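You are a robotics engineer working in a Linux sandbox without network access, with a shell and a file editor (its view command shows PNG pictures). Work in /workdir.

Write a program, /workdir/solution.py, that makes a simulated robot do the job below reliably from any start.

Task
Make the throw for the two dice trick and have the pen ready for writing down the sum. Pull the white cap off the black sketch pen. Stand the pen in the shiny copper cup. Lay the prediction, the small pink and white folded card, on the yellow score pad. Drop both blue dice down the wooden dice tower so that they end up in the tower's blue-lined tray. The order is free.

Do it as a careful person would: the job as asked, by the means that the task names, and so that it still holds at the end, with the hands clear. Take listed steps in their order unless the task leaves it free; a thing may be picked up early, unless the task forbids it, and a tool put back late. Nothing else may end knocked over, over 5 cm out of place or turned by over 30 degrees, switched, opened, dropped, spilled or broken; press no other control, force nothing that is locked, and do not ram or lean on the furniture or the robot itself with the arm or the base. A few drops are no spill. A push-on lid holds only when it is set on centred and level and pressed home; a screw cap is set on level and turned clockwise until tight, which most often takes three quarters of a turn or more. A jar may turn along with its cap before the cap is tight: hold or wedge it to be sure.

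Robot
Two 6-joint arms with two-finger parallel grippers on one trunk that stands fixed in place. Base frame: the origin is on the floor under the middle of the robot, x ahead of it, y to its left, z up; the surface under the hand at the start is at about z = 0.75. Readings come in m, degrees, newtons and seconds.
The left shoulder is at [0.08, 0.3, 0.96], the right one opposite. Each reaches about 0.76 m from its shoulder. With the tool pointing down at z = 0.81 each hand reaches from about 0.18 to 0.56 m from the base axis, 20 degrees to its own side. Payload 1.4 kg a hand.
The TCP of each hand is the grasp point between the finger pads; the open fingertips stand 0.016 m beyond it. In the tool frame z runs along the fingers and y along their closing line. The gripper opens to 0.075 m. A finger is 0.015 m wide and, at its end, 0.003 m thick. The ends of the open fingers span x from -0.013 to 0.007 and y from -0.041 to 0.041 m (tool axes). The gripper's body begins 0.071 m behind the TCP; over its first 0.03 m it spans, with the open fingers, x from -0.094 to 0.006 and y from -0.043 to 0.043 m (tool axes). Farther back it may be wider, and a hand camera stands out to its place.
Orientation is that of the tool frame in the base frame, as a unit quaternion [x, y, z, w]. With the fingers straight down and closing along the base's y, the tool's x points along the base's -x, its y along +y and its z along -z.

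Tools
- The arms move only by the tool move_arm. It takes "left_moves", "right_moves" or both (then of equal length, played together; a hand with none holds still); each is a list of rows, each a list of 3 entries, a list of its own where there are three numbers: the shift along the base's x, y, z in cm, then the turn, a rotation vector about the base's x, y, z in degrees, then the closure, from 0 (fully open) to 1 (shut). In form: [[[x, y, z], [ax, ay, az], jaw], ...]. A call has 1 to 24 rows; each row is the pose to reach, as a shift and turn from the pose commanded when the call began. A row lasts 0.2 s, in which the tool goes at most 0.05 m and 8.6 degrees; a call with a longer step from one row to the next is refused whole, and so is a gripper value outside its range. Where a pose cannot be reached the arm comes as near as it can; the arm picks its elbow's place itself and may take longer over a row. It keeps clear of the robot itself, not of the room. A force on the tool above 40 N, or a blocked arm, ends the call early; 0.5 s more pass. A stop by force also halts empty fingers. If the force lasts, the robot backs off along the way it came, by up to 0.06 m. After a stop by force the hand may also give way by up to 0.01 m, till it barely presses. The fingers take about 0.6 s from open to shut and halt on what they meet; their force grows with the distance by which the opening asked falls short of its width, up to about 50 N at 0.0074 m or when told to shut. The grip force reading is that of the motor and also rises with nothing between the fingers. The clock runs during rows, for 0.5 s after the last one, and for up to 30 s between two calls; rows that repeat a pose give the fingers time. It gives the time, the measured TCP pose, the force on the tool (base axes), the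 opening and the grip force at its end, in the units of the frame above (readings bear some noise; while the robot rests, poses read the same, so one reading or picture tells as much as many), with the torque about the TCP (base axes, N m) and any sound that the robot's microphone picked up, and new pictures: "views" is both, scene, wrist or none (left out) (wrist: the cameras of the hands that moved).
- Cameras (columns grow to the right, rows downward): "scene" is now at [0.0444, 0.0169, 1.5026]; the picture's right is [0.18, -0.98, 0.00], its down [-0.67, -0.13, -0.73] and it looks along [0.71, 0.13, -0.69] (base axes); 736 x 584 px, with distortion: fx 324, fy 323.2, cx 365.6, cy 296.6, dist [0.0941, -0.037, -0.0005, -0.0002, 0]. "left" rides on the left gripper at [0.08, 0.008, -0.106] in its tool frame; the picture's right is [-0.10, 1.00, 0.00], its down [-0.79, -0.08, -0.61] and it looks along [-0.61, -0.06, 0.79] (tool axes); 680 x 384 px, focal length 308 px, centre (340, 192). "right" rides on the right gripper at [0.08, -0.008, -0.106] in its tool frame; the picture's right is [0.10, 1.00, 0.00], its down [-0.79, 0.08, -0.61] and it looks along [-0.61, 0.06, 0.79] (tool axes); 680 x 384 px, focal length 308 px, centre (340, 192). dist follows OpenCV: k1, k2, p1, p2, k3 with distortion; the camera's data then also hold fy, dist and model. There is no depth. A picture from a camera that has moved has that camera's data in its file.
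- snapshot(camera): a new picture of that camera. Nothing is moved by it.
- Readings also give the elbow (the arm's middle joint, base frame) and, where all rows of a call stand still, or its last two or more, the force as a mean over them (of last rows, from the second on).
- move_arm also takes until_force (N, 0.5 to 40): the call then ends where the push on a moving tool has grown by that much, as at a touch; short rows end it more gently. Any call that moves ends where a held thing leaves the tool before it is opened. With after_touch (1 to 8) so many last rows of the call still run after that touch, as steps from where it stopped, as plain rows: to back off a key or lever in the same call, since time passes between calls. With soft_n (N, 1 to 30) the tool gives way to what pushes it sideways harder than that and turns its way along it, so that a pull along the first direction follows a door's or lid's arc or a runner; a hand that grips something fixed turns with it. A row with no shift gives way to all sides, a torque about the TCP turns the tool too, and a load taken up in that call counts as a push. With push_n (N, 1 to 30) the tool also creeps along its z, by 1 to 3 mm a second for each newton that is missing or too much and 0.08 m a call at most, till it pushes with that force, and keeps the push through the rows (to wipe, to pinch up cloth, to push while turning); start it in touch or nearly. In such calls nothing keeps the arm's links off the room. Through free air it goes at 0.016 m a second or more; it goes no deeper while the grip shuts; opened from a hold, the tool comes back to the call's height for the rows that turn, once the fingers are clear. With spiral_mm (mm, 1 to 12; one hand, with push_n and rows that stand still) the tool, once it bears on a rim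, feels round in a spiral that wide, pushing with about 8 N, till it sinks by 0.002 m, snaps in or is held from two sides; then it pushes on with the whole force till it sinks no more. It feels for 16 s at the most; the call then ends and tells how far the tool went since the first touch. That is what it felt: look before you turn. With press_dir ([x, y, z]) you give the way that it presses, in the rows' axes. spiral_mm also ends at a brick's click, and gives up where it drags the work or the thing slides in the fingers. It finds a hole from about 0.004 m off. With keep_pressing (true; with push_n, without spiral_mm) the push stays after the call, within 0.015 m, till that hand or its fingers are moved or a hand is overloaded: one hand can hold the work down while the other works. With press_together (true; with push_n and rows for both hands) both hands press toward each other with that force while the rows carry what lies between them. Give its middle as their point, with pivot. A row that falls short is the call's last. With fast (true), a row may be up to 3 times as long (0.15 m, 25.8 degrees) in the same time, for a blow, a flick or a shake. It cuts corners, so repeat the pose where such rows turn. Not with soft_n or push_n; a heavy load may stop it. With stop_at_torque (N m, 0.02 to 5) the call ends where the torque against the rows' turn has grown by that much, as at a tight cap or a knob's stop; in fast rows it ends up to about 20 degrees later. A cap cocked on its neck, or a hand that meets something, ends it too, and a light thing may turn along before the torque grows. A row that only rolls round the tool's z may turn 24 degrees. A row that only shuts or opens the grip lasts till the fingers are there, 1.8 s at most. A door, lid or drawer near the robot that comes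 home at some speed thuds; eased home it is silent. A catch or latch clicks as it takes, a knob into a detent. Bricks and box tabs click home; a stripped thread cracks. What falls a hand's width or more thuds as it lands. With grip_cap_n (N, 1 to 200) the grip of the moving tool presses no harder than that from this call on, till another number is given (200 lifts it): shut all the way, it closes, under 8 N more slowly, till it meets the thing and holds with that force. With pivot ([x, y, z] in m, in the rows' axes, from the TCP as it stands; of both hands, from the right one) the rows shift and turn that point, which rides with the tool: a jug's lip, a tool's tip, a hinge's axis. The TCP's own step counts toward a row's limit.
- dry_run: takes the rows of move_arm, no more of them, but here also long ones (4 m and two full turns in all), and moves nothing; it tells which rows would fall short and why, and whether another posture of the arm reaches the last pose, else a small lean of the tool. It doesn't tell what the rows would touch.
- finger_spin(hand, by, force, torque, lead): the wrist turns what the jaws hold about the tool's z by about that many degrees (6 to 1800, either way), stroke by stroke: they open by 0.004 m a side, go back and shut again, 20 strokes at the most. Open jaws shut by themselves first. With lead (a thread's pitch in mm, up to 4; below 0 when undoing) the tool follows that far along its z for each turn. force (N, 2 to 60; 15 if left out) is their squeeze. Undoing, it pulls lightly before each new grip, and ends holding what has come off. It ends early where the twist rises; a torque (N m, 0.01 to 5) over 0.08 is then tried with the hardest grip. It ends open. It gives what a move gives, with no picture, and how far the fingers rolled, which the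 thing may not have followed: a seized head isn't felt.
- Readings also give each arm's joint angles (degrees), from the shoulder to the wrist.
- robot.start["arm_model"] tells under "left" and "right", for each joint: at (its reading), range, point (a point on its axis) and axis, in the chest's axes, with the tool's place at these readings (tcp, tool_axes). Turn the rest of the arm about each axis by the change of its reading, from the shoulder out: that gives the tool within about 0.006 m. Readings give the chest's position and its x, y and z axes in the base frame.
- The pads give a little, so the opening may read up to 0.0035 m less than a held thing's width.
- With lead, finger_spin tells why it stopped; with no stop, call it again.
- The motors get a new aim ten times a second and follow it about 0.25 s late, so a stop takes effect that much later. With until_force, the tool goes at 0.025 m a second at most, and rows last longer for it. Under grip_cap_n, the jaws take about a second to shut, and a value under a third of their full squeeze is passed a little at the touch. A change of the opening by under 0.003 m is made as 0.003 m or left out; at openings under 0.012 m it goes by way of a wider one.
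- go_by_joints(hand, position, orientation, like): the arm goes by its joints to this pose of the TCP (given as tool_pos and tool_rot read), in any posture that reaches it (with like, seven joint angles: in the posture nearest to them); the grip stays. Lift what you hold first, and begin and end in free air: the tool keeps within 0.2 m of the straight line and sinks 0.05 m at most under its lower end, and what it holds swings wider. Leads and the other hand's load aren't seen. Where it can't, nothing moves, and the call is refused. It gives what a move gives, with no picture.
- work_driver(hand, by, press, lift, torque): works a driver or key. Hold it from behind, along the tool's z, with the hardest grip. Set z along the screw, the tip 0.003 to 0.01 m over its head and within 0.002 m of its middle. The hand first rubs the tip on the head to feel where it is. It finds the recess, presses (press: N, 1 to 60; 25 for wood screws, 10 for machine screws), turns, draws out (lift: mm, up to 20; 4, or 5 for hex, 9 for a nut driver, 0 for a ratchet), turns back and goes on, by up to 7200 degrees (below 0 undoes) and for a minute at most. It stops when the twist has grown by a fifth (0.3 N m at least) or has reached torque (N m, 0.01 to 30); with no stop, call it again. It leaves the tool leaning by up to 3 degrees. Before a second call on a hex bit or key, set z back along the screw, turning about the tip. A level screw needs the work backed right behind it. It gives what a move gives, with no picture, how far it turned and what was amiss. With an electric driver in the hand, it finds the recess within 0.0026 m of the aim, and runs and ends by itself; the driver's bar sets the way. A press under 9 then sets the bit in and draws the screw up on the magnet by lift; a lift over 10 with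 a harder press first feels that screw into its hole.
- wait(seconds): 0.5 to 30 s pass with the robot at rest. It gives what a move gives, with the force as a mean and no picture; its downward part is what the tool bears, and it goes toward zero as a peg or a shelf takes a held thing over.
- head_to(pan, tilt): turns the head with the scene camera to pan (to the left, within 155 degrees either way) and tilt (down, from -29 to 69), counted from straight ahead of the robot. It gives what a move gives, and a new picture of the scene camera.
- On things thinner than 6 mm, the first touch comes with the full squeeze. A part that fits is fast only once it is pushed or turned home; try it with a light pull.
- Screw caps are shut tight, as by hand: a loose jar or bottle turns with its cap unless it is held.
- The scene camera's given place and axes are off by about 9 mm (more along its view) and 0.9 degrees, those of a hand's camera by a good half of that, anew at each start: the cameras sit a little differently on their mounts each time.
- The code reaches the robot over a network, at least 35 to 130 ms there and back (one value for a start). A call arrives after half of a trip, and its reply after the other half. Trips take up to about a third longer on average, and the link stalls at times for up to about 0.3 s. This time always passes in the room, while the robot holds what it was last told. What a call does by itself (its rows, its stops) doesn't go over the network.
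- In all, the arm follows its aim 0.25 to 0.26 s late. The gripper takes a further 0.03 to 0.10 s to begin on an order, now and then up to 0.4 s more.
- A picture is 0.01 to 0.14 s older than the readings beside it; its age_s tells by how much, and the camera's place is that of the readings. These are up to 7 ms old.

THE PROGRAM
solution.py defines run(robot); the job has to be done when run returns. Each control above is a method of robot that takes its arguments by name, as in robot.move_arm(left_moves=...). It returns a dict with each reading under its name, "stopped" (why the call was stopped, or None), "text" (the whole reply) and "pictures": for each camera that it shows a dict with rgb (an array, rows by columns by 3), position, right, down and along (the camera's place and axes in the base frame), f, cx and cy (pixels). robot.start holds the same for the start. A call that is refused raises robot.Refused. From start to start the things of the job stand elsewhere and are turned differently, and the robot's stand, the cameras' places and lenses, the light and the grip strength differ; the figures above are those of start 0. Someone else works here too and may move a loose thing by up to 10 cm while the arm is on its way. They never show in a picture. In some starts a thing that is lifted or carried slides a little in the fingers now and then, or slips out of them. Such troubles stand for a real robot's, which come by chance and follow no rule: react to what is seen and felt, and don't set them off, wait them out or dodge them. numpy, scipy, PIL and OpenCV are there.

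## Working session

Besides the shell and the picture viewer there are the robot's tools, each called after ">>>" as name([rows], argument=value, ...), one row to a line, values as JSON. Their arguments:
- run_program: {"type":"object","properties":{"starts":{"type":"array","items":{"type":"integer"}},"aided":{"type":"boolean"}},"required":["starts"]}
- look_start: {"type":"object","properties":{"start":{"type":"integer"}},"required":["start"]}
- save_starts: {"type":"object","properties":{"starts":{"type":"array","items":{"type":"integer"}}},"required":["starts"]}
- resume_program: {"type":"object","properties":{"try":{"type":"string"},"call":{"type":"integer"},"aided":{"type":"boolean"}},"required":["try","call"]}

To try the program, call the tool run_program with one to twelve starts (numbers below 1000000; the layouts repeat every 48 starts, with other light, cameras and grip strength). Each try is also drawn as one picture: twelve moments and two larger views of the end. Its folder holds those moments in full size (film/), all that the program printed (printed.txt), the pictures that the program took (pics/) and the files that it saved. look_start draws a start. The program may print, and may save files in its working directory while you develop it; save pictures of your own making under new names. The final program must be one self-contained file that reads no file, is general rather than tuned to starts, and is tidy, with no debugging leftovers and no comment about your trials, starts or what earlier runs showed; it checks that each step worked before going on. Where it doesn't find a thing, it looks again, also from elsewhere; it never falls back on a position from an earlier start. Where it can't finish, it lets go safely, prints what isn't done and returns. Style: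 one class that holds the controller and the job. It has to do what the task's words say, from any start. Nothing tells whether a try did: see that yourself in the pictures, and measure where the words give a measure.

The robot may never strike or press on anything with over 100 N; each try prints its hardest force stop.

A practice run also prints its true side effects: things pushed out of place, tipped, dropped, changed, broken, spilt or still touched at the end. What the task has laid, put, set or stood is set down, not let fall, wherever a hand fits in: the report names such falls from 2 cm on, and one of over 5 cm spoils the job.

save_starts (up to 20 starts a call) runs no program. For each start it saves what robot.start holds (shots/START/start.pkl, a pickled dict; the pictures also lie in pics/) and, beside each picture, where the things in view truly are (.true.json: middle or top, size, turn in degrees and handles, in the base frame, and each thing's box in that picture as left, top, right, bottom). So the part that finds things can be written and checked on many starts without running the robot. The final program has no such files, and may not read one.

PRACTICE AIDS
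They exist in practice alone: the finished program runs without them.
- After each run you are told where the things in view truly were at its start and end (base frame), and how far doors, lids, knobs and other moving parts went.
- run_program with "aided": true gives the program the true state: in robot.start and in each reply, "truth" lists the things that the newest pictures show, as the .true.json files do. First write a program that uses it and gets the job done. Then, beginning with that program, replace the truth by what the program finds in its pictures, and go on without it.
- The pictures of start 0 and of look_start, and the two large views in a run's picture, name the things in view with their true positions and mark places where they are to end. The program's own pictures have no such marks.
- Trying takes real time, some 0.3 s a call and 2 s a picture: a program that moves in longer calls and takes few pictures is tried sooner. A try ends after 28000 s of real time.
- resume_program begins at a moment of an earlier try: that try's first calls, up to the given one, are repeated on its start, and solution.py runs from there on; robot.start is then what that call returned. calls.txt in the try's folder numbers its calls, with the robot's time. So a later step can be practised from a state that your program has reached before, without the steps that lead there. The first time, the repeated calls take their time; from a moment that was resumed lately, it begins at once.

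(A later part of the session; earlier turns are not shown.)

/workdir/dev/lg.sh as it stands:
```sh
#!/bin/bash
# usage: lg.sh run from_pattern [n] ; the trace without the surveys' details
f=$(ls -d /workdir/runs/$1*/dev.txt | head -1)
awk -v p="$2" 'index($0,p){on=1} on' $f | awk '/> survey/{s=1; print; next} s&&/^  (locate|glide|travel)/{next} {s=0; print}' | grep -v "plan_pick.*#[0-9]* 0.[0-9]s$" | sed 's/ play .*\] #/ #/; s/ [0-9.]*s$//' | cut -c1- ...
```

View /workdir/runs/037_start9650/film.png

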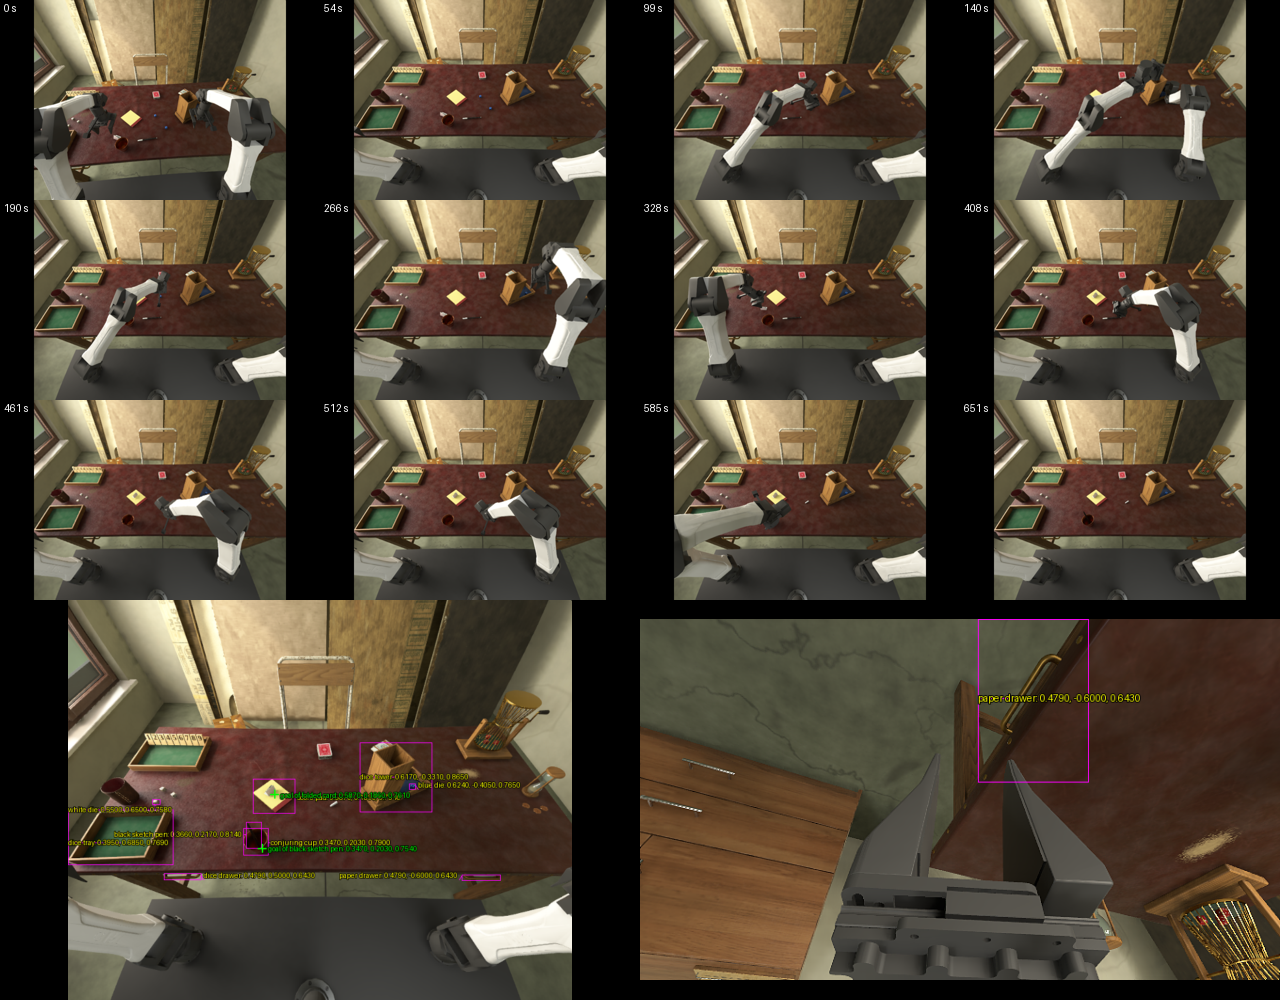

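```bash
cd /workdir; for s in 9650 9652 9654 9656 9661 9660 9663 9655; do echo "== $s"; grep -E "> drop_die|plan_guard.*True|> shift|> rake|count_dice|share_cov|standing_l|TROUBLE" runs/037_start$s/dev.txt | cut -c1-100 | awk '{$1=$1};1' | sed 's/ [0-9.]*s$//' | uniq | tr '\n' ';' | cut -c1-900; echo; done; dev/lg.sh 037_start9650 "> stand_pen" 60
```

```text
== 9650
> drop_die left #34;> drop_die left #76;count_dice view97 -> 1 #97;count_dice view99 -> 2 #99;TROUBLE the card has been moved #107;count_dice view112 -> 1 #112;count_dice view114 -> 2 #114;count_dice view144 -> 1 #144;count_dice view146 -> 2 #146;share_covered view144 -> 0.2202 #146;TROUBLE the left hand missed the cap #176;count_dice view192 -> 1 #192;count_dice view194 -> 2 #194;share_covered view192 -> 0.2184 #194;count_dice view252 -> 1 #252;count_dice view254 -> 2 #254;share_covered view252 -> 0.2219 #254;standing_likeness view252 -> 1 #254;count_dice view257 -> 2 #257;share_covered view260 -> 0.1899 #260;standing_likeness view262 -> 0.9167 #262;

== 9652
> drop_die left #33;> drop_die left #69;count_dice view88 -> 2 #88;TROUBLE the card is not where it was seen #99;count_dice view105 -> 2 #105;count_dice view135 -> 2 #135;share_covered view135 -> 0.1993 #135;count_dice view192 -> 2 #192;share_covered view192 -> 0.1968 #192;standing_likeness view192 -> 0.9319 #192;count_dice view194 -> 2 #194;share_covered view197 -> 0.2645 #197;standing_likeness view199 -> 1 #199;

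== 9654
> drop_die left #34;> drop_die left #70;count_dice view90 -> 1 #90;count_dice view92 -> 2 #92;count_dice view122 -> 1 #122;count_dice view124 -> 2 #124;share_covered view122 -> 0.2377 #124;count_dice view182 -> 1 #182;count_dice view184 -> 2 #184;share_covered view182 -> 0.2379 #184;standing_likeness view182 -> 0.875 #184;count_dice view187 -> 2 #187;share_covered view190 -> 0.1574 #190;standing_likeness view192 -> 0.8939 #192;

== 9656
> drop_die right #30;> drop_die right #72;count_dice view95 -> 2 #95;count_dice view123 -> 2 #123;share_covered view123 -> 0.1594 #123;count_dice view179 -> 2 #179;share_covered view179 -> 0.1567 #179;standing_likeness view179 -> 1 #179;count_dice view181 -> 2 #181;share_covered view184 -> 0.1989 #184;standing_likeness view186 -> 1 #186;

== 9661
> drop_die right #31;> shift first die [100] #58;> rake first die #58;> shift first die [100] #75;> rake first die #75;> drop_die right #102;count_dice view126 -> 2 #126;count_dice view155 -> 2 #155;share_covered view155 -> 0.1717 #155;count_dice view212 -> 2 #212;share_covered view212 -> 0.1697 #212;standing_likeness view212 -> 0.2804 #212;standing_likeness view214 -> 0.8333 #214;count_dice view217 -> 2 #217;share_covered view220 -> 0.2082 #220;standing_likeness view222 -> 0.8206 #222;

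== 9660
> drop_die right #32;> drop_die right #68;count_dice view90 -> 2 #90;count_dice view119 -> 2 #119;share_covered view119 -> 0.2113 #119;count_dice view178 -> 2 #178;share_covered view178 -> 0.2153 #178;standing_likeness view178 -> 1 #178;count_dice view180 -> 2 #180;share_covered view183 -> 0.2571 #183;standing_likeness view185 -> 1 #185;

== 9663
> drop_die left #31;> drop_die left #68;count_dice view90 -> 2 #90;count_dice view118 -> 2 #118;share_covered view118 -> 0.2344 #118;count_dice view176 -> 2 #176;share_covered view176 -> 0.2363 #176;standing_likeness view176 -> 1 #176;count_dice view178 -> 2 #178;share_covered view181 -> 0.256 #181;standing_likeness view183 -> 0.8859 #183;

== 9655
> drop_die right #32;> drop_die left #70;count_dice view91 -> 2 #91;count_dice view119 -> 2 #119;share_covered view119 -> 0.2472 #119;count_dice view180 -> 2 #180;share_covered view180 -> 0.248 #180;standing_likeness view180 -> 1 #180;count_dice view182 -> 2 #182;share_covered view185 -> 0.2017 #185;standing_likeness view187 -> 1 #187;

 > stand_pen  #147
  > find_pen  #147
   > need cup pen #147
   > inspect pen #147
    travel left [355, 68, 898]h-37t0 ->  err [-0.6, -0.4, -0.6] F [-0.8, 2.5, 0.5] #148
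    hand_view left True -> view149 #149
    locate pen [view149,view150]  -> True [390, -15, 750]h94 q=0.66 #150
  > pick_up pen [[0.25,[19, 0, 14]h0t35],[0,[18, 0, 14]h0t40],[0.4,[17, 0, 13]h0t48]] right [18, 0, 14]h0t40 #151
   grip right 0.036 -> 0.0361  #151
   travel right [389, 3, 814]h-266t40 ->  err [-0.3, -0.4, -0.1] F [1.1, -0.7, 1.5] #154
   hand_view right True -> view155 #155
   locate pen [view155,view156] -> False [390, -15, 750]h94 q=0.43 #156
   glide right [389, 3, 804]h-266t40 ->  err [-0.5, -0.7, -0.7] F [-0.9, -0.8, 2.4] #157
   glide right [389, 3, 779]h-266t40 ->  err [-1.4, -0.5, -0.9] F [1.3, -0.7, 2.3] #158
   hand_view right False -> view159 #159
   locate pen [view159,view160] -> False [390, -15, 750]h94 q=0.37 #160
   > close_on right pen [389, 3, 764]h-266t40 #161
    glide right [389, 3, 764]h-266t40 0.25 ->  err [-2.2, -1.6, 2.4] F [-1.5, -2.1, 4.6] #161
    grip right 0 -> 0.0068  #162
   glide right [389, 3, 814]h-266t40 ->  err [-0.4, -1.2, -3.5] F [-3.5, -0.7, -3.2] #163
  plan_meeting pen [18, 0, 14]h0t40 -> [1.819,[376, -63, 814]h70t40]  #163
  travel right [376, -63, 814]h70t40 ->  err [-1.2, -1.6, -2.0] F [2.9, 1.3, -1.3] #164
  hand_view right True -> view165 #165
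  > pull_cap [0.382, 0.106, 0.755] #166
   > take_from_right cap [130, 0, 8]h-180t52 #166
    grip left 0.03 -> 0.0302  #166
    travel left [414, 42, 844]h-110t53 ->  err [1.5, 0.7, -1.1] F [0.3, 0.9, -0.7] #168
    hand_view left True -> view169 #169
    glide left [415, 41, 819]h-110t53 ->  err [0.5, 0.2, 0.5] F [0.6, 0.2, -0.5] #172
    > close_on left cap [415, 41, 804]h-110t53 #173
     glide left [415, 41, 804]h-110t53 0.25 ->  err [-1.7, -0.2, -1.0] F [-1.3, 0.5, 1.8] #173
     grip left 0 -> 0  #174
     grip left 0.03 -> 0.03  #175
     glide left [415, 41, 854]h-110t53 ->  err [0.2, -1.0, -2.4] F [2.9, 0.1, -1.3] #176
TROUBLE the left hand missed the cap #176
 > clear_up  #177
  glide right [376, -64, 852]h70t39 ->  err [-0.6, -0.1, -1.6] F [0.4, 1.4, -2.1] #179
  > set_down right [720] #181
   travel right [380, -95, 815]h-30t40 ->  err [-1.3, 1.0, 0.0] F [1.4, -0.1, 2.1] #183
   hand_view right True -> view184 #184
   glide right [380, -95, 780]h-30t40 ->  err [1.4, 0.1, 1.7] F [-0.8, 0.8, 3.8] #187
   > release right [380, -95, 765]h-30t40 #188
    glide right [380, -95, 765]h-30t40 0.25 ->  err [1.6, 0.3, 3.7] F [-1.0, -0.6, 3.7] #188
    grip right 0.036 -> 0.0357  #189
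    glide right [380, -95, 815]h-30t40 ->  err [-0.1, -1.5, -0.5] F [0.4, 0.9, -2.3] #190
 > survey  #191
 count_dice view192 -> 1  #192
 travel right [438, -334, 936]h-8t30 ->  err [-0.4, 0.0, -1.7] F [0.2, -0.6, 1.0] #193
 hand_view right True -> view194 #194
 locate tower [view194] -> True [610, -325, 750]h27 q=0.78 #194
 count_dice view194 -> 2  #194
 share_covered view192 -> 0.2184  #194
 > stand_pen  #195
  > find_pen  #195
   > need cup pen #195
   > inspect pen #195
    travel right [394, -115, 871]h27t0 ->  err [1.6, -0.0, 2.1] F [0.6, -0.4, 0.4] #195
    hand_view right True -> view196 #196
    locate pen [view196,view197]  -> True [364, -84, 750]h-30 q=0.54 #197
  > pick_up pen [[0.25,[19, 0, 14]h0t35],[0,[18, 0, 14]h0t40],[0.4,[17, 0, 13]h0t48]] right [18, 0, 14]h0t40 #198
```

```bash
cd /workdir; cat dev/v.py | head -40; python3 dev/v.py 037_start9650 155 159 165 169
```

```text
"""usage: v.py run call[:colour[:thing]] ... ; shows pictures with models; importable"""
exec(open('/workdir/dev/load.py').read().split('RUNS=')[0]);exec('def undist'+open('/workdir/dev/load.py').read().split('def undist')[1])
def RUN(run):
    run=os.path.basename(glob.glob(f'/workdir/runs/{run}*')[0]);return LOG(run),pickle.load(open(f'/workdir/runs/{run}/views.pkl','rb'))
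def VIEW(L,V,c,cam=None):
    v=[v for v in V if v['call']==c and cam in(None,v['cam'])][0];p=L[c][2]['pictures'][v['cam']];z=2 if v['cam']=='scene' else 1
    w=make_view(p,z);w.update(v);w['valid']=np.unpackbits(v['valid'])[:w['red'].size].reshape(w['red'].shape).astype(np.float32);w['rgb']=undist(p,z);return w
def things(w):
    return {**w['places'],**{n:chain(w['poses'][h],undo(g)) for h,(n,g) in w['held'].items()}}
def draw(w,col=None,focus=None,models=True,zoom=1):
    im=bgr(w) if not col else cv2.cvtColor((np.clip(colour(w,col),0,1)*255).astype(np.uint8),cv2.COLOR_GRAY2BGR)
    im=cv2.resize(im,None,fx=zoom,fy=zoom,interpolation=cv2.INTER_CUBIC)
    if models:
        cv2.drawContours(im,cv2.findContours(cv2.resize(w['valid'],None,fx=zoom,fy=zoom).astype(np.uint8),cv2.RETR_LIST,cv2.CHAIN_APPROX_SIMPLE)[0],-1,(255,128,0),1)
        for n,p in things(w).items():
            for so in body_of(n,p):
                if ((so-w['at'])@w['axes'][2]).min()>0.01: cv2.polylines(im,[cv2.convexHull(((project(w,so)+.5)*zoom).astype(np.int32))],True,(0,255,0),1)
    if focus or w['cam']=='scene':
        c=project(w,middle_of(focus,things(w)[focus]) if focus else np.array([.5,.05,.78]));im=crop(im,c*zoom,680,384)
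    cv2.putText(im,f"{w['call']} {w['cam']}",(5,15),0,.5,(0,255,255));return im
def tr(r,names):
    return [(t['name'][-8:],t.get('centre'),t.get('yaw'),t.get('tilt'),t.get('now')) for t in r.get('truth',[]) if any(n in t['name'] for n in names)]
if __name__=='__main__':
    L,V=RUN(sys.argv[1]);ims=[]
    for a in sys.argv[2:]:
        a=(a.split(':')+['','',''])[:4];ims.append(draw(VIEW(L,V,int(a[0])),a[1].strip('-'),a[2].replace('_',' '),a[1]!='-',float(a[3] or 1)))
    montage(ims,'view/a.png',2)
```

View /workdir/view/a.png

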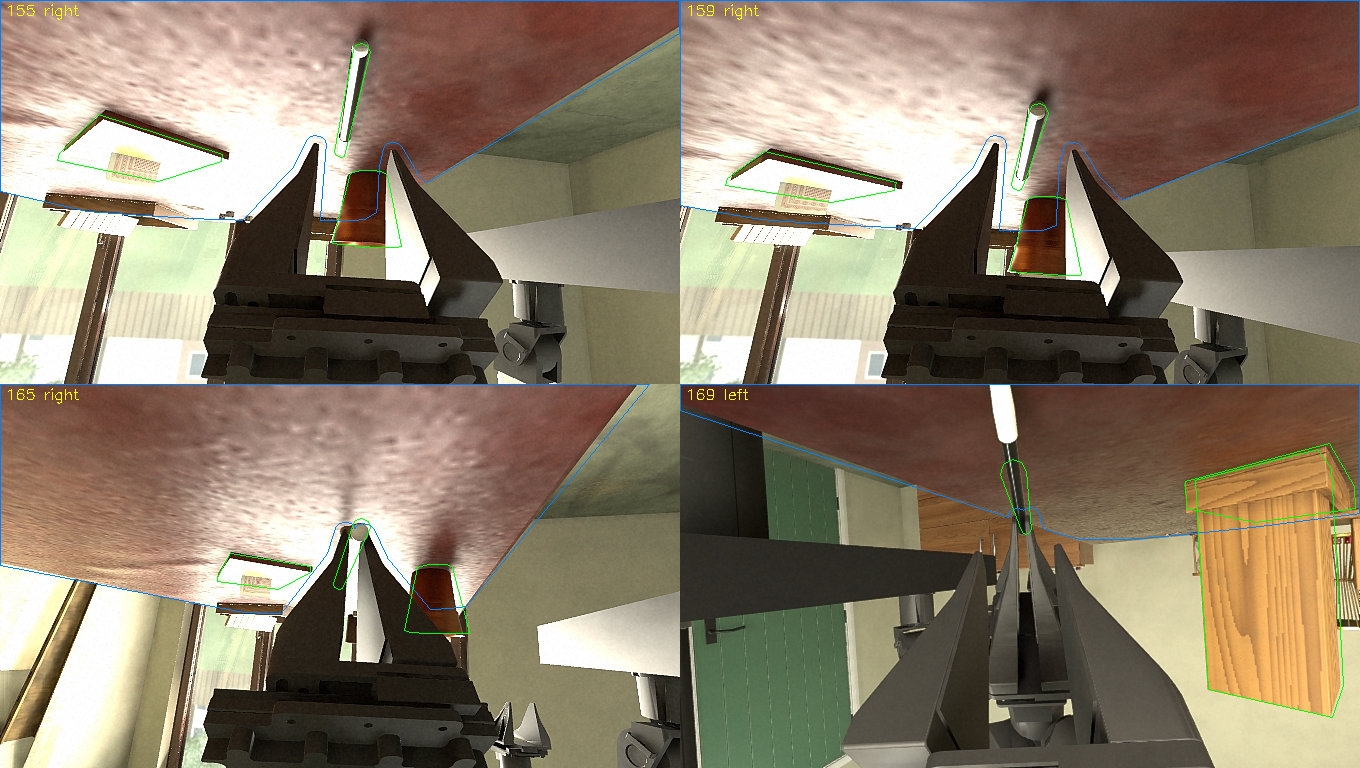

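```bash
cd /workdir; dev/lg.sh 037_start9650 "> drop_die" 26 | cut -c1-120; for s in 9650 9652 9654 9656 9661 9660 9663 9655; do awk '/> drop_die/{on=1} /> survey/{on=0} on&&/plan_guard/{g=1;print} on&&g&&/glide/{print;g=0}' runs/037_start$s/dev.txt | awk '{$1=$1};1' | sed 's/ [0-9.]*s$//' | paste - - | sed 's/glide.*err/err/' | cut -c1-120; done
```

```text
  > drop_die left #34
   > bring_to left tower  #34
    plan_drop left -> [10.68,[564, -238, 1001]h-47t90]  #33
    travel left [564, -238, 1051]h-47t90 ->  err [-0.6, 0.0, 3.7] F [-9.2, 10.4, -1.4] #34
    hand_view left True -> view35 #35
    locate tower [view35,view36] -> True [609, -334, 750]h26 q=0.72 #36
    glide left [563, -246, 1051]h-47t90 ->  err [0.4, 0.4, -2.9] F [1.6, -0.9, -0.6] #39
    glide left [563, -246, 1013]h-47t90 ->  err [0.6, 0.5, -0.3] F [-0.7, 0.6, 0.9] #41
    hand_view left False -> view42 #42
    locate tower [view42,view43] -> True [609, -334, 750]h26 q=0.74 #43
   plan_guard right -> [1.93,[686, -452, 817]h79t75]  #43
   grip right 0.03 -> 0.03  #44
   travel right [686, -452, 847]h79t75 ->  err [1.1, -1.0, 2.7] F [-1.6, -0.1, 1.7] #45
   glide right [686, -452, 817]h79t75 ->  err [-0.2, 0.1, -1.5] F [1.3, -0.6, 0.7] #47
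   > release left [563, -246, 1001]h-47t90 #48
    glide left [563, -246, 1001]h-47t90 0.25 ->  err [-1.2, 0.1, -3.4] F [3.2, -2.8, 2.4] #48
    grip left 0.03 -> 0.03  #49
    glide left [563, -246, 1051]h-47t90 ->  err [-0.5, -0.3, -1.7] F [-3.5, 3.5, -3.6] #50
   glide right [686, -452, 857]h79t75 ->  err [-1.4, -0.6, -4.9] F [7.4, -1.6, -5.0] #51
 > survey  #52
 > throw_die  #56
  > need tower #56
  > inspect first die #56
   travel right [459, -5, 881]h4t30 ->  err [-1.2, -1.4, 0.1] F [1.0, 2.1, 1.5] #57
   hand_view right True -> view58 #58
   locate first die [view58,view59]  -> True [592, -11, 750]h15 q=0.76 #59
plan_guard right -> [1.93,[686, -452, 817]h79t75] #43	err [-0.2, 0.1, -1.5] F [1.3, -0.6, 0.7] #47
plan_guard right -> [1.93,[686, -452, 817]h79t75] #85	err [0.6, 0.2, 0.1] F [1.1, 0.4, 0.7] #89
plan_guard right -> [2.469,[519, -357, 817]h59t75] #41	err [1.1, 0.1, 0.3] F [-1.3, 0.1, 3.2] #44
plan_guard right -> [2.451,[520, -357, 817]h59t75] #77	err [0.9, -0.3, 0.1] F [-2.0, -0.4, 3.2] #80
plan_guard right -> [1.93,[656, -423, 817]h81t75] #43	err [-0.8, 0.6, 0.3] F [-3.0, -0.1, 3.1] #46
plan_guard right -> [1.93,[658, -424, 817]h81t75] #79	err [-0.4, 0.0, -0.5] F [-3.5, -0.8, 2.7] #82
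plan_guard left -> [10.03,[670, -116, 803]h-127t75] #40	err [0.3, 0.7, 0.5] F [-7.7, 5.7, 3.4] #45
plan_guard left -> [10.02,[667, -118, 803]h-127t75] #81	err [-0.7, -1.4, 0.8] F [-6.4, 4.9, 2.1] #87
plan_guard left -> [10.07,[538, -281, 817]h42t75] #41	err [-0.7, 0.2, -1.0] F [0.2, 0.0, 0.3] #46
plan_guard left -> [9.892,[580, -241, 817]h-138t75] #112	err [-0.1, -0.7, 1.5] F [-5.3, 6.8, 3.5] #118
plan_guard left -> [6.489,[427, -346, 817]h-153t75] #40	err [0.2, 0.7, 1.1] F [-2.3, 7.6, 2.7] #44
plan_guard left -> [6.475,[428, -345, 817]h-153t75] #76	err [0.2, -0.2, 1.8] F [-1.7, 2.8, 1.6] #82
plan_guard right -> [1.93,[646, -121, 817]h-76t75] #40	err [-0.3, -0.4, -0.1] F [-3.7, -1.0, 2.6] #44
plan_guard right -> [1.93,[643, -120, 817]h-76t75] #77	err [-0.3, 0.3, 0.3] F [-1.2, -0.8, 3.0] #81
plan_guard left -> [1.93,[585, -115, 817]h-131t75] #41	err [-0.4, 0.1, 0.7] F [-2.9, 3.7, 3.0] #45
plan_guard right -> [1.93,[560, -66, 817]h-68t75] #80	err [1.1, 0.0, 0.0] F [-2.7, -0.4, 2.6] #83
```

>>> run_program(starts=[20,22,23,24,25,26,27,28])

```text
start 20: the program ran to its end; ended at 466 s after 183 calls; force stops 0; side effects: none; picture: runs/038_start20/film.png
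truly, at the start (base frame, m): black sketch pen middle [0.345, 0.144, 0.755], turned -85.0 degrees; copper cup top [0.275, 0.246, 0.754], turned 102.0 degrees; folded card middle [0.477, 0.399, 0.75], turned 174.0 degrees; score pad middle [0.58, 0.138, 0.754], turned -133.0 degrees; blue die middle [0.482, -0.067, 0.759], turned 178.0 degrees; dice tower middle [0.533, -0.295, 0.865], turned -138.0 degrees; blue die middle [0.676, 0.005, 0.759], turned -83.0 degrees; conjuring cup middle [0.275, 0.246, 0.79], turned 102.0 degrees; pen cap middle [0.34, 0.201, 0.755], turned -85.0 degrees; folded card leaf middle [0.478, 0.406, 0.764], turned to 0.3 degrees (shut -50.0, open 120.0); paper drawer middle [0.429, -0.5, 0.643], slid to 0.0 (shut 0.0, open 0.3); card box right tab middle [0.774, -0.206, 0.76], turned to 80.0 degrees (shut 90.0, open 95.0); card box tongue middle [0.794, -0.186, 0.769], turned to -7.0 degrees (shut 0.0, open 95.0); card box flap middle [0.793, -0.185, 0.758], turned to 37.0 degrees (shut 0.0, open 90.0)
truly, at the end (base frame, m): black sketch pen middle [0.275, 0.246, 0.818], turned 101.0 degrees; copper cup top [0.275, 0.246, 0.754], turned 102.0 degrees; folded card middle [0.56, 0.142, 0.758], turned 99.0 degrees; score pad middle [0.58, 0.138, 0.754], turned -133.0 degrees; blue die middle [0.549, -0.283, 0.765], turned 87.0 degrees; dice tower middle [0.533, -0.295, 0.865], turned -138.0 degrees; blue die middle [0.528, -0.279, 0.765], turned 164.0 degrees; dice tray middle [0.345, 0.785, 0.769], turned -88.0 degrees; conjuring cup middle [0.275, 0.246, 0.79], turned 102.0 degrees; dice drawer middle [0.429, 0.6, 0.643], slid to 0.0 (shut 0.0, open 0.3); coin middle [0.46, -0.75, 0.751], turned -90.0 degrees; paper drawer middle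 [0.429, -0.5, 0.643], slid to 0.0 (shut 0.0, open 0.3); coin middle [0.485, -0.722, 0.751], turned -10.0 degrees; white die middle [0.5, 0.75, 0.758], turned -78.0 degrees; coin middle [0.472, -0.782, 0.751], turned -50.0 degrees; white die middle [0.535, 0.695, 0.758], turned -40.0 degrees
truly, parts that move: folded card leaf turns from -50 (shut) to 120 (open) degrees: 0.3 at the start, -0 to 1.2 on the way, 1.2 at the end; paper drawer slides from 0 (shut) to 300 (open) mm: 0 at the start, 0 to 0 on the way, 0 at the end; card box right tab turns from 90 (shut) to 95 (open) degrees: 80 at the start, 80 to 80 on the way, 80 at the end; card box tongue turns from 0 (shut) to 95 (open) degrees: -7 at the start, -7 to -7 on the way, -7 at the end; card box flap turns from 0 (shut) to 90 (open) degrees: 37 at the start, 37 to 37 on the way, 37 at the end; dice drawer slides from 0 (shut) to 300 (open) mm: 0 at the start, 0 to 0 on the way, 0 at the end; dice cage turns from 0 (shut) to 180 (open) degrees: 0 at the start, 0 to 0 on the way, 0 at the end; number nine tile turns from 0 (shut) to 118 (open) degrees: -0 at the start, -0 to -0 on the way, -0 at the end
Done: both dice down the tower, into its tray
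Done: the card on the pad
Done: the cap off the pen and the pen in the cup

start 22: the program ran to its end; ended at 462 s after 185 calls; force stops 0; side effects: none; picture: runs/038_start22/film.png
truly, at the start (base frame, m): black sketch pen middle [0.345, 0.094, 0.755], turned -85.0 degrees; copper cup top [0.423, 0.313, 0.754], turned -172.0 degrees; folded card middle [0.459, 0.177, 0.75], turned -168.0 degrees; score pad middle [0.614, 0.241, 0.754], turned -126.0 degrees; blue die middle [0.388, -0.031, 0.759], turned 93.0 degrees; dice tower middle [0.56, -0.3, 0.865], turned 6.0 degrees; blue die middle [0.539, -0.098, 0.759], turned 153.0 degrees; conjuring cup middle [0.423, 0.313, 0.79], turned -172.0 degrees; folded card leaf middle [0.458, 0.184, 0.764], turned to 0.3 degrees (shut -50.0, open 120.0); pen cap middle [0.34, 0.151, 0.755], turned -85.0 degrees; dice drawer middle [0.429, 0.55, 0.643], slid to 0.0 (shut 0.0, open 0.3); card box tongue middle [0.794, -0.236, 0.769], turned to -7.0 degrees (shut 0.0, open 95.0); card box flap middle [0.793, -0.235, 0.758], turned to 37.0 degrees (shut 0.0, open 90.0); card box middle [0.824, -0.277, 0.76], turned -144.0 degrees
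truly, at the end (base frame, m): black sketch pen middle [0.423, 0.314, 0.818], turned -99.0 degrees; copper cup top [0.423, 0.313, 0.754], turned -173.0 degrees; folded card middle [0.598, 0.237, 0.758], turned 130.0 degrees; score pad middle [0.614, 0.241, 0.754], turned -126.0 degrees; blue die middle [0.567, -0.415, 0.765], turned -140.0 degrees; dice tower middle [0.56, -0.3, 0.865], turned 6.0 degrees; blue die middle [0.541, -0.415, 0.765], turned -5.0 degrees; dice tray middle [0.345, 0.735, 0.769], turned -88.0 degrees; conjuring cup middle [0.423, 0.313, 0.79], turned -173.0 degrees; paper drawer middle [0.429, -0.55, 0.643], slid to 0.0 (shut 0.0, open 0.3); dice drawer middle [0.429, 0.55, 0.643], slid to 0.0 (shut 0.0, open 0.3); white die middle [0.5, 0.7, 0.758], turned -78.0 degrees; white die middle [0.535, 0.645, 0.758], turned -40.0 degrees; coin middle [0.46, -0.8, 0.751], turned -90.0 degrees; coin middle [0.485, -0.772, 0.751], turned -10.0 degrees
truly, parts that move: folded card leaf turns from -50 (shut) to 120 (open) degrees: 0.3 at the start, -0.2 to 0.6 on the way, 0.2 at the end; dice drawer slides from 0 (shut) to 300 (open) mm: 0 at the start, 0 to 0 on the way, 0 at the end; card box tongue turns from 0 (shut) to 95 (open) degrees: -7 at the start, -7 to -7 on the way, -7 at the end; card box flap turns from 0 (shut) to 90 (open) degrees: 37 at the start, 37 to 37 on the way, 37 at the end; paper drawer slides from 0 (shut) to 300 (open) mm: 0 at the start, 0 to 0 on the way, 0 at the end; card box right tab turns from 90 (shut) to 95 (open) degrees: 80 at the start, 80 to 80 on the way, 80 at the end; dice cage turns from 0 (shut) to 180 (open) degrees: 0 at the start, 0 to 0 on the way, 0 at the end; number nine tile turns from 0 (shut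) to 118 (open) degrees: -0 at the start, -0 to -0 on the way, -0 at the end
Done: both dice down the tower, into its tray
Done: the card on the pad
Done: the cap off the pen and the pen in the cup

start 23: the program ran to its end; ended at 735 s after 291 calls; force stops 0; side effects: none; picture: runs/038_start23/film.png
truly, at the start (base frame, m): black sketch pen middle [0.445, 0.094, 0.755], turned -85.0 degrees; folded card middle [0.56, 0.214, 0.75], turned -59.0 degrees; score pad middle [0.727, 0.138, 0.754], turned -64.0 degrees; blue die middle [0.523, 0.093, 0.759], turned 160.0 degrees; dice tower middle [0.712, -0.231, 0.865], turned 103.0 degrees; blue die middle [0.674, -0.043, 0.759], turned -135.0 degrees; conjuring cup middle [0.429, 0.264, 0.79], turned 3.0 degrees; pen cap middle [0.44, 0.151, 0.755], turned -85.0 degrees; folded card leaf middle [0.553, 0.211, 0.764], turned to 0.3 degrees (shut -50.0, open 120.0); paper drawer middle [0.529, -0.55, 0.643], slid to 0.0 (shut 0.0, open 0.3); dice drawer middle [0.529, 0.55, 0.643], slid to 0.0 (shut 0.0, open 0.3); white die middle [0.635, 0.645, 0.758], turned -40.0 degrees
truly, at the end (base frame, m): black sketch pen middle [0.428, 0.267, 0.818], turned 102.0 degrees; folded card middle [0.725, 0.141, 0.758], turned -23.0 degrees; score pad middle [0.727, 0.138, 0.754], turned -63.0 degrees; blue die middle [0.766, -0.23, 0.765], turned -161.0 degrees; dice tower middle [0.712, -0.231, 0.865], turned 103.0 degrees; blue die middle [0.788, -0.248, 0.765], turned -158.0 degrees; dice tray middle [0.445, 0.735, 0.769], turned -88.0 degrees; conjuring cup middle [0.429, 0.264, 0.79], turned 3.0 degrees
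truly, parts that move: folded card leaf turns from -50 (shut) to 120 (open) degrees: 0.3 at the start, -0.8 to 1.3 on the way, 1.3 at the end; paper drawer slides from 0 (shut) to 300 (open) mm: 0 at the start, 0 to 0 on the way, 0 at the end; dice drawer slides from 0 (shut) to 300 (open) mm: 0 at the start, 0 to 0 on the way, 0 at the end; card box tongue turns from 0 (shut) to 95 (open) degrees: -7 at the start, -7 to -7 on the way, -7 at the end; card box flap turns from 0 (shut) to 90 (open) degrees: 37 at the start, 37 to 37 on the way, 37 at the end; card box right tab turns from 90 (shut) to 95 (open) degrees: 80 at the start, 80 to 80 on the way, 80 at the end
Setback: the first die is nowhere to be seen
Setback: the first die is nowhere to be seen
Setback: the left hand missed the cap
NOT done: both dice down the tower, into its tray
Done: the card on the pad
Done: the cap off the pen and the pen in the cup

start 24: the program ran to its end; ended at 422 s after 175 calls; force stops 0; side effects: none; picture: runs/038_start24/film.png
truly, at the start (base frame, m): black sketch pen middle [0.395, 0.144, 0.755], turned -85.0 degrees; copper cup top [0.517, 0.209, 0.754], turned 113.0 degrees; folded card middle [0.5, 0.383, 0.75], turned 9.0 degrees; score pad middle [0.662, 0.063, 0.754], turned 7.0 degrees; blue die middle [0.543, 0.051, 0.759], turned -75.0 degrees; dice tower middle [0.577, -0.282, 0.865], turned -42.0 degrees; blue die middle [0.567, -0.09, 0.759], turned 59.0 degrees; pen cap middle [0.39, 0.201, 0.755], turned -85.0 degrees; conjuring cup middle [0.517, 0.209, 0.79], turned 113.0 degrees; folded card leaf middle [0.501, 0.375, 0.764], turned to 0.3 degrees (shut -50.0, open 120.0); paper drawer middle [0.479, -0.5, 0.643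], slid to 0.0 (shut 0.0, open 0.3); dice drawer middle [0.479, 0.6, 0.643], slid to 0.0 (shut 0.0, open 0.3)
truly, at the end (base frame, m): black sketch pen middle [0.517, 0.21, 0.818], turned 101.0 degrees; copper cup top [0.517, 0.209, 0.754], turned 113.0 degrees; folded card middle [0.662, 0.069, 0.758], turned -16.0 degrees; score pad middle [0.662, 0.063, 0.754], turned 7.0 degrees; blue die middle [0.501, -0.328, 0.765], turned -93.0 degrees; dice tower middle [0.577, -0.282, 0.865], turned -42.0 degrees; blue die middle [0.544, -0.329, 0.765], turned 137.0 degrees; dice tray middle [0.395, 0.785, 0.769], turned -88.0 degrees; paper drawer middle [0.479, -0.5, 0.643], slid to 0.0 (shut 0.0, open 0.3); coin middle [0.51, -0.75, 0.751], turned -90.0 degrees; pen cap middle [0.326, 0.202, 0.755], turned -138.0 degrees
truly, parts that move: folded card leaf turns from -50 (shut) to 120 (open) degrees: 0.3 at the start, 0.3 to 5.3 on the way, 0.4 at the end; paper drawer slides from 0 (shut) to 300 (open) mm: 0 at the start, 0 to 0 on the way, 0 at the end; dice drawer slides from 0 (shut) to 300 (open) mm: 0 at the start, 0 to 0 on the way, 0 at the end; card box tongue turns from 0 (shut) to 95 (open) degrees: -7 at the start, -7 to -7 on the way, -7 at the end; card box flap turns from 0 (shut) to 90 (open) degrees: 37 at the start, 37 to 37 on the way, 37 at the end; card box right tab turns from 90 (shut) to 95 (open) degrees: 80 at the start, 80 to 80 on the way, 80 at the end
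Done: both dice down the tower, into its tray
Done: the card on the pad
Done: the cap off the pen and the pen in the cup

start 25: the program ran to its end; ended at 493 s after 207 calls; force stops 0; side effects: none; picture: runs/038_start25/film.png
truly, at the start (base frame, m): black sketch pen middle [0.395, 0.044, 0.755], turned -85.0 degrees; copper cup top [0.488, 0.069, 0.754], turned 10.0 degrees; folded card middle [0.498, 0.251, 0.75], turned 175.0 degrees; score pad middle [0.701, 0.105, 0.754], turned -168.0 degrees; blue die middle [0.414, -0.044, 0.759], turned 164.0 degrees; dice tower middle [0.638, -0.293, 0.865], turned 6.0 degrees; blue die middle [0.633, -0.106, 0.759], turned -141.0 degrees; folded card leaf middle [0.498, 0.258, 0.764], turned to 0.3 degrees (shut -50.0, open 120.0); pen cap middle [0.39, 0.101, 0.755], turned -85.0 degrees; conjuring cup middle [0.488, 0.069, 0.79], turned 10.0 degrees; dice drawer middle [0.479, 0.5, 0.643], slid to 0.0 (shut 0.0, open 0.3); white die middle [0.585, 0.595, 0.758], turned -40.0 degrees; white die middle [0.55, 0.65, 0.758], turned -78.0 degrees; dice tray middle [0.395, 0.685, 0.769], turned -88.0 degrees; white die middle [0.615, 0.65, 0.758], turned -110.0 degrees
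truly, at the end (base frame, m): black sketch pen middle [0.485, 0.067, 0.818], turned -138.0 degrees; folded card middle [0.701, 0.107, 0.758], turned 144.0 degrees; score pad middle [0.701, 0.105, 0.754], turned -168.0 degrees; blue die middle [0.659, -0.406, 0.765], turned 92.0 degrees; dice tower middle [0.638, -0.293, 0.865], turned 6.0 degrees; blue die middle [0.628, -0.394, 0.765], turned 146.0 degrees; dice tray middle [0.395, 0.685, 0.769], turned -88.0 degrees; paper drawer middle [0.479, -0.6, 0.643], slid to 0.0 (shut 0.0, open 0.3)
truly, parts that move: folded card leaf turns from -50 (shut) to 120 (open) degrees: 0.3 at the start, -1.4 to 12.7 on the way, -1.4 at the end; dice drawer slides from 0 (shut) to 300 (open) mm: 0 at the start, 0 to 0 on the way, 0 at the end; card box tongue turns from 0 (shut) to 95 (open) degrees: -7 at the start, -7 to -7 on the way, -7 at the end; card box flap turns from 0 (shut) to 90 (open) degrees: 37 at the start, 37 to 37 on the way, 37 at the end; paper drawer slides from 0 (shut) to 300 (open) mm: 0 at the start, 0 to 0 on the way, 0 at the end; dice cage turns from 0 (shut) to 180 (open) degrees: 0 at the start, 0 to 0 on the way, 0 at the end; number nine tile turns from 0 (shut) to 118 (open) degrees: -0 at the start, -0 to -0 on the way, -0 at the end; number eight tile turns from 0 (shut) to 118 (open) degrees: -0 at the start, -0 to -0 on the way, -0 at the end
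Done: both dice down the tower, into its tray
Done: the card on the pad
Done: the cap off the pen and the pen in the cup

start 26: the program ran to its end; ended at 482 s after 203 calls; force stops 0; side effects: none; picture: runs/038_start26/film.png
truly, at the start (base frame, m): black sketch pen middle [0.395, 0.094, 0.755], turned -85.0 degrees; copper cup top [0.352, 0.289, 0.754], turned 113.0 degrees; folded card middle [0.462, 0.349, 0.75], turned 11.0 degrees; score pad middle [0.602, 0.085, 0.754], turned 77.0 degrees; blue die middle [0.467, 0.001, 0.759], turned 142.0 degrees; dice tower middle [0.582, -0.299, 0.865], turned -15.0 degrees; blue die middle [0.556, -0.106, 0.759], turned -79.0 degrees; conjuring cup middle [0.352, 0.289, 0.79], turned 113.0 degrees; folded card leaf middle [0.463, 0.342, 0.764], turned to 0.3 degrees (shut -50.0, open 120.0); pen cap middle [0.39, 0.151, 0.755], turned -85.0 degrees; paper drawer middle [0.479, -0.55, 0.643], slid to 0.0 (shut 0.0, open 0.3); dice drawer middle [0.479, 0.55, 0.643], slid to 0.0 (shut 0.0, open 0.3); white die middle [0.585, 0.645, 0.758], turned -40.0 degrees
truly, at the end (base frame, m): black sketch pen middle [0.365, 0.31, 0.815], turned -119.0 degrees; copper cup top [0.352, 0.289, 0.754], turned 113.0 degrees; folded card middle [0.612, 0.084, 0.758], turned 87.0 degrees; score pad middle [0.602, 0.085, 0.754], turned 77.0 degrees; blue die middle [0.565, -0.406, 0.765], turned 73.0 degrees; dice tower middle [0.582, -0.299, 0.865], turned -15.0 degrees; blue die middle [0.588, -0.283, 0.765], turned 38.0 degrees; dice tray middle [0.395, 0.735, 0.769], turned -88.0 degrees; conjuring cup middle [0.352, 0.289, 0.79], turned 113.0 degrees
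truly, parts that move: folded card leaf turns from -50 (shut) to 120 (open) degrees: 0.3 at the start, -5.1 to 1.3 on the way, 0.8 at the end; paper drawer slides from 0 (shut) to 300 (open) mm: 0 at the start, 0 to 0 on the way, 0 at the end; dice drawer slides from 0 (shut) to 300 (open) mm: 0 at the start, 0 to 0 on the way, 0 at the end; card box tongue turns from 0 (shut) to 95 (open) degrees: -7 at the start, -7 to -7 on the way, -7 at the end; card box flap turns from 0 (shut) to 90 (open) degrees: 37 at the start, 37 to 37 on the way, 37 at the end; dice cage turns from 0 (shut) to 180 (open) degrees: 0 at the start, 0 to 0 on the way, 0 at the end; number nine tile turns from 0 (shut) to 118 (open) degrees: -0 at the start, -0 to -0 on the way, -0 at the end; number eight tile turns from 0 (shut) to 118 (open) degrees: -0 at the start, -0 to -0 on the way, -0 at the end
Setback: the card has been moved
Done: both dice down the tower, into its tray
Done: the card on the pad
Done: the cap off the pen and the pen in the cup

start 27: the program ran to its end; ended at 574 s after 247 calls; force stops 0; side effects: none; picture: runs/038_start27/film.png
truly, at the start (base frame, m): black sketch pen middle [0.345, 0.094, 0.755], turned -85.0 degrees; copper cup top [0.364, 0.27, 0.754], turned 171.0 degrees; folded card middle [0.442, 0.356, 0.75], turned 20.0 degrees; score pad middle [0.579, 0.11, 0.754], turned -55.0 degrees; blue die middle [0.412, -0.007, 0.759], turned 68.0 degrees; dice tower middle [0.539, -0.219, 0.865], turned 39.0 degrees; blue die middle [0.591, -0.042, 0.759], turned 8.0 degrees; conjuring cup middle [0.364, 0.27, 0.79], turned 171.0 degrees; folded card leaf middle [0.444, 0.349, 0.764], turned to 0.3 degrees (shut -50.0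, open 120.0); pen cap middle [0.34, 0.151, 0.755], turned -85.0 degrees; paper drawer middle [0.429, -0.55, 0.643], slid to 0.0 (shut 0.0, open 0.3); dice drawer middle [0.429, 0.55, 0.643], slid to 0.0 (shut 0.0, open 0.3); white die middle [0.535, 0.645, 0.758], turned -40.0 degrees; card box tongue middle [0.794, -0.236, 0.769], turned to -7.0 degrees (shut 0.0, open 95.0); card box flap middle [0.793, -0.235, 0.758], turned to 37.0 degrees (shut 0.0, open 90.0); card box middle [0.824, -0.277, 0.76], turned -144.0 degrees
truly, at the end (base frame, m): black sketch pen middle [0.362, 0.295, 0.815], turned 101.0 degrees; copper cup top [0.364, 0.27, 0.754], turned 171.0 degrees; folded card middle [0.576, 0.121, 0.758], turned -1.0 degrees; score pad middle [0.579, 0.11, 0.754], turned -56.0 degrees; blue die middle [0.6, -0.313, 0.765], turned -112.0 degrees; dice tower middle [0.539, -0.219, 0.865], turned 39.0 degrees; blue die middle [0.575, -0.32, 0.765], turned 81.0 degrees; dice tray middle [0.345, 0.735, 0.769], turned -88.0 degrees; conjuring cup middle [0.364, 0.27, 0.79], turned 171.0 degrees; paper drawer middle [0.429, -0.55, 0.643], slid to 0.0 (shut 0.0, open 0.3); dice drawer middle [0.429, 0.55, 0.643], slid to 0.0 (shut 0.0, open 0.3); coin middle [0.46, -0.8, 0.751], turned -90.0 degrees; coin middle [0.485, -0.772, 0.751], turned -10.0 degrees; white die middle [0.5, 0.7, 0.758], turned -78.0 degrees; white die middle [0.535, 0.645, 0.758], turned -40.0 degrees
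truly, parts that move: folded card leaf turns from -50 (shut) to 120 (open) degrees: 0.3 at the start, 0.3 to 6.3 on the way, 0.6 at the end; paper drawer slides from 0 (shut) to 300 (open) mm: 0 at the start, 0 to 0 on the way, 0 at the end; dice drawer slides from 0 (shut) to 300 (open) mm: 0 at the start, 0 to 0 on the way, 0 at the end; card box tongue turns from 0 (shut) to 95 (open) degrees: -7 at the start, -7 to -7 on the way, -7 at the end; card box flap turns from 0 (shut) to 90 (open) degrees: 37 at the start, 37 to 37 on the way, 37 at the end; card box right tab turns from 90 (shut) to 95 (open) degrees: 80 at the start, 80 to 80 on the way, 80 at the end; dice cage turns from 0 (shut) to 180 (open) degrees: 0 at the start, 0 to 0 on the way, 0 at the end; number nine tile turns from 0 (shut) to 118 (open) degrees: -0 at the start, -0 to -0 on the way, -0 at the end
Setback: the left hand missed the cap
Done: both dice down the tower, into its tray
Done: the card on the pad
Done: the cap off the pen and the pen in the cup

start 28: the program ran to its end; ended at 472 s after 193 calls; force stops 0; side effects: none; picture: runs/038_start28/film.png
truly, at the start (base frame, m): black sketch pen middle [0.345, 0.094, 0.755], turned -85.0 degrees; copper cup top [0.39, 0.27, 0.754], turned -180.0 degrees; folded card middle [0.494, 0.327, 0.75], turned -157.0 degrees; score pad middle [0.543, 0.175, 0.754], turned -78.0 degrees; blue die middle [0.479, -0.011, 0.759], turned -14.0 degrees; dice tower middle [0.524, -0.315, 0.865], turned -166.0 degrees; blue die middle [0.592, 0.024, 0.759], turned 3.0 degrees; conjuring cup middle [0.39, 0.27, 0.79], turned -180.0 degrees; folded card leaf middle [0.492, 0.334, 0.764], turned to 0.3 degrees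 (shut -50.0, open 120.0); pen cap middle [0.34, 0.151, 0.755], turned -85.0 degrees; dice drawer middle [0.429, 0.55, 0.643], slid to 0.0 (shut 0.0, open 0.3); paper drawer middle [0.429, -0.55, 0.643], slid to 0.0 (shut 0.0, open 0.3); white die middle [0.535, 0.645, 0.758], turned -40.0 degrees
truly, at the end (base frame, m): black sketch pen middle [0.389, 0.272, 0.818], turned 100.0 degrees; copper cup top [0.39, 0.27, 0.754], turned 180.0 degrees; folded card middle [0.52, 0.18, 0.758], turned 61.0 degrees; score pad middle [0.543, 0.175, 0.754], turned -78.0 degrees; blue die middle [0.499, -0.235, 0.765], turned 80.0 degrees; dice tower middle [0.524, -0.315, 0.865], turned -165.0 degrees; blue die middle [0.475, -0.24, 0.765], turned -135.0 degrees; dice tray middle [0.345, 0.735, 0.769], turned -88.0 degrees; paper drawer middle [0.429, -0.55, 0.643], slid to 0.0 (shut 0.0, open 0.3); conjuring cup middle [0.39, 0.27, 0.79], turned 180.0 degrees; dice drawer middle [0.429, 0.55, 0.643], slid to 0.0 (shut 0.0, open 0.3); white die middle [0.5, 0.7, 0.758], turned -78.0 degrees; coin middle [0.46, -0.8, 0.751], turned -90.0 degrees; coin middle [0.485, -0.772, 0.751], turned -10.0 degrees
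truly, parts that move: folded card leaf turns from -50 (shut) to 120 (open) degrees: 0.3 at the start, 0.3 to 13.9 on the way, 1.1 at the end; dice drawer slides from 0 (shut) to 300 (open) mm: 0 at the start, 0 to 0 on the way, 0 at the end; paper drawer slides from 0 (shut) to 300 (open) mm: 0 at the start, 0 to 0 on the way, 0 at the end; card box tongue turns from 0 (shut) to 95 (open) degrees: -7 at the start, -7 to -7 on the way, -7 at the end; card box flap turns from 0 (shut) to 90 (open) degrees: 37 at the start, 37 to 37 on the way, 37 at the end; card box right tab turns from 90 (shut) to 95 (open) degrees: 80 at the start, 80 to 80 on the way, 80 at the end; number nine tile turns from 0 (shut) to 118 (open) degrees: -0 at the start, -0 to -0 on the way, -0 at the end; dice cage turns from 0 (shut) to 180 (open) degrees: 0 at the start, 0 to 0 on the way, 0 at the end
Done: both dice down the tower, into its tray
Done: the card on the pad
Done: the cap off the pen and the pen in the cup
```

```bash
cd /workdir; for s in 20 22 23 24 25 26 27 28; do echo "== $s"; grep -E "> drop_die|> shift|> rake|count_dice|standing_l|TROUBLE" runs/038_start$s/dev.txt | cut -c1-100 | awk '{$1=$1};1' | sed 's/ [0-9.]*s$//; s/count_dice view/c/; s/standing_likeness view/s/; s/ #[0-9]*$//' | uniq | tr '\n' ';' | cut -c1-500;  awk '/> drop_die/{on=1} /> survey/{on=0} on&&/plan_guard/{print $2,$4}' runs/038_start$s/dev.txt | tr '\n' ' '; echo; done; for s in 23 27; do dev/lg.sh 038_start$s "> close_on right pen" 14; done; dev/lg.sh 038_start23 "count_dice" 8
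```

```text
== 20
> drop_die right;c91 -> 2;c118 -> 2;c175 -> 2;s175 -> 0.9975;c177 -> 2;s182 -> 1;
left [1.93,[522, left [1.93,[522, 
== 22
> drop_die left;c91 -> 2;c120 -> 2;c177 -> 2;s177 -> 1;c179 -> 2;s184 -> 1;
right [1.93,[605, right [1.93,[605, 
== 23
> drop_die right;c80 -> 0;c82 -> 1;TROUBLE the first die is nowhere to be seen;c106 -> 0;c109 -> 1;TROUBLE the first die is nowhere to be seen;c132 -> 0;c135 -> 1;c165 -> 0;c168 -> 1;TROUBLE the left hand missed the cap;c213 -> 0;c216 -> 1;c277 -> 0;c280 -> 1;s277 -> 1;c285 -> 1;s290 -> 1;
left [inf,None] left [inf,None] 
== 24
> drop_die right;c78 -> 2;c106 -> 2;c167 -> 2;s167 -> 0.9531;c169 -> 2;s174 -> 0.9137;
left [inf,None] left [inf,None] 
== 25
> drop_die left;> shift first die [100];> drop_die left;c112 -> 2;c141 -> 2;c199 -> 2;s199 -> 1;c201 -> 2;s206 -> 1;
right [1.93,[685, right [1.93,[680, 
== 26
> drop_die left;c90 -> 2;TROUBLE the card has been moved;c109 -> 2;c137 -> 2;c195 -> 2;s195 -> 0.9278;c197 -> 2;s202 -> 0.9029;
right [1.93,[599, right [1.93,[609, 
== 27
> drop_die left;c103 -> 2;c133 -> 2;TROUBLE the left hand missed the cap;c180 -> 2;c239 -> 2;s239 -> 0.9167;c241 -> 2;s246 -> 0.7564;
right [1.93,[621, right [1.93,[622, 
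== 28
> drop_die right;c97 -> 2;c127 -> 2;c185 -> 2;s185 -> 1;c187 -> 2;s192 -> 1;
left [1.93,[557, left [1.93,[556, 
   > close_on right pen [442, 45, 764]h-266t40 #184
    glide right [442, 45, 764]h-266t40 0.25 ->  err [-0.6, 0.2, 2.9] F [-0.7, -0.4, 2.8] #184
    grip right 0 -> 0.0068  #185
   glide right [442, 45, 814]h-266t40 ->  err [-0.7, -1.3, -4.7] F [-0.8, -0.1, -2.8] #186
  plan_meeting pen [18, 0, 14]h0t40 -> [1.9,[404, -63, 814]h-250t40]  #186
  travel right [404, -63, 814]h-250t40 ->  err [-1.2, -0.8, -2.3] F [3.4, 2.9, -2.3] #187
  hand_view right True -> view188 #188
  > pull_cap [0.436, 0.147, 0.755] #189
   > take_from_right cap [130, 0, 8]h-180t52 #189
    grip left 0.03 -> 0.03  #189
    travel left [363, 41, 844]h-70t52 ->  err [-0.5, 0.2, -0.9] F [0.6, 0.9, 2.0] #190
    hand_view left True -> view191 #191
    glide left [363, 41, 818]h-70t52 ->  err [1.0, -0.3, 0.1] F [1.1, 0.5, -3.0] #193
    > close_on left cap [363, 41, 803]h-70t52 #194
   > close_on right pen [342, 45, 764]h-267t40 #149
    glide right [342, 45, 764]h-267t40 0.25 ->  err [0.3, 0.1, 2.2] F [0.9, -0.3, 4.2] #149
    grip right 0 -> 0.0068  #150
   glide right [342, 45, 814]h-267t40 ->  err [-1.3, -2.5, -2.7] F [-1.7, -0.1, -3.9] #151
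  plan_meeting pen [18, 0, 14]h0t40 -> [1.934,[336, -63, 814]h70t40]  #151
  travel right [336, -63, 814]h70t40 ->  err [-2.2, -0.7, -0.3] F [2.5, 2.6, -1.1] #152
  hand_view right True -> view153 #153
  > pull_cap [0.338, 0.148, 0.755] #154
   > take_from_right cap [130, 0, 8]h-180t52 #154
    grip left 0.03 -> 0.0301  #154
    travel left [370, 41, 845]h-109t53 ->  err [-0.7, -0.1, -1.0] F [0.1, 0.1, 1.5] #156
    hand_view left True -> view157 #157
    glide left [371, 41, 821]h-110t52 ->  err [-1.1, -0.2, -0.6] F [-2.1, 0.1, 0.5] #159
    > close_on left cap [371, 41, 806]h-110t52 #160
 count_dice view80 -> 0  #80
 travel right [562, -146, 951]h-19t30 ->  err [0.3, 1.0, 3.6] F [-3.0, -0.3, 1.0] #81
 hand_view right True -> view82 #82
 locate tower [view82] -> True [702, -236, 750]h104 q=0.59 #82
 count_dice view82 -> 1  #82
 > throw_die  #83
  > need tower #83
  > need first die #83
```

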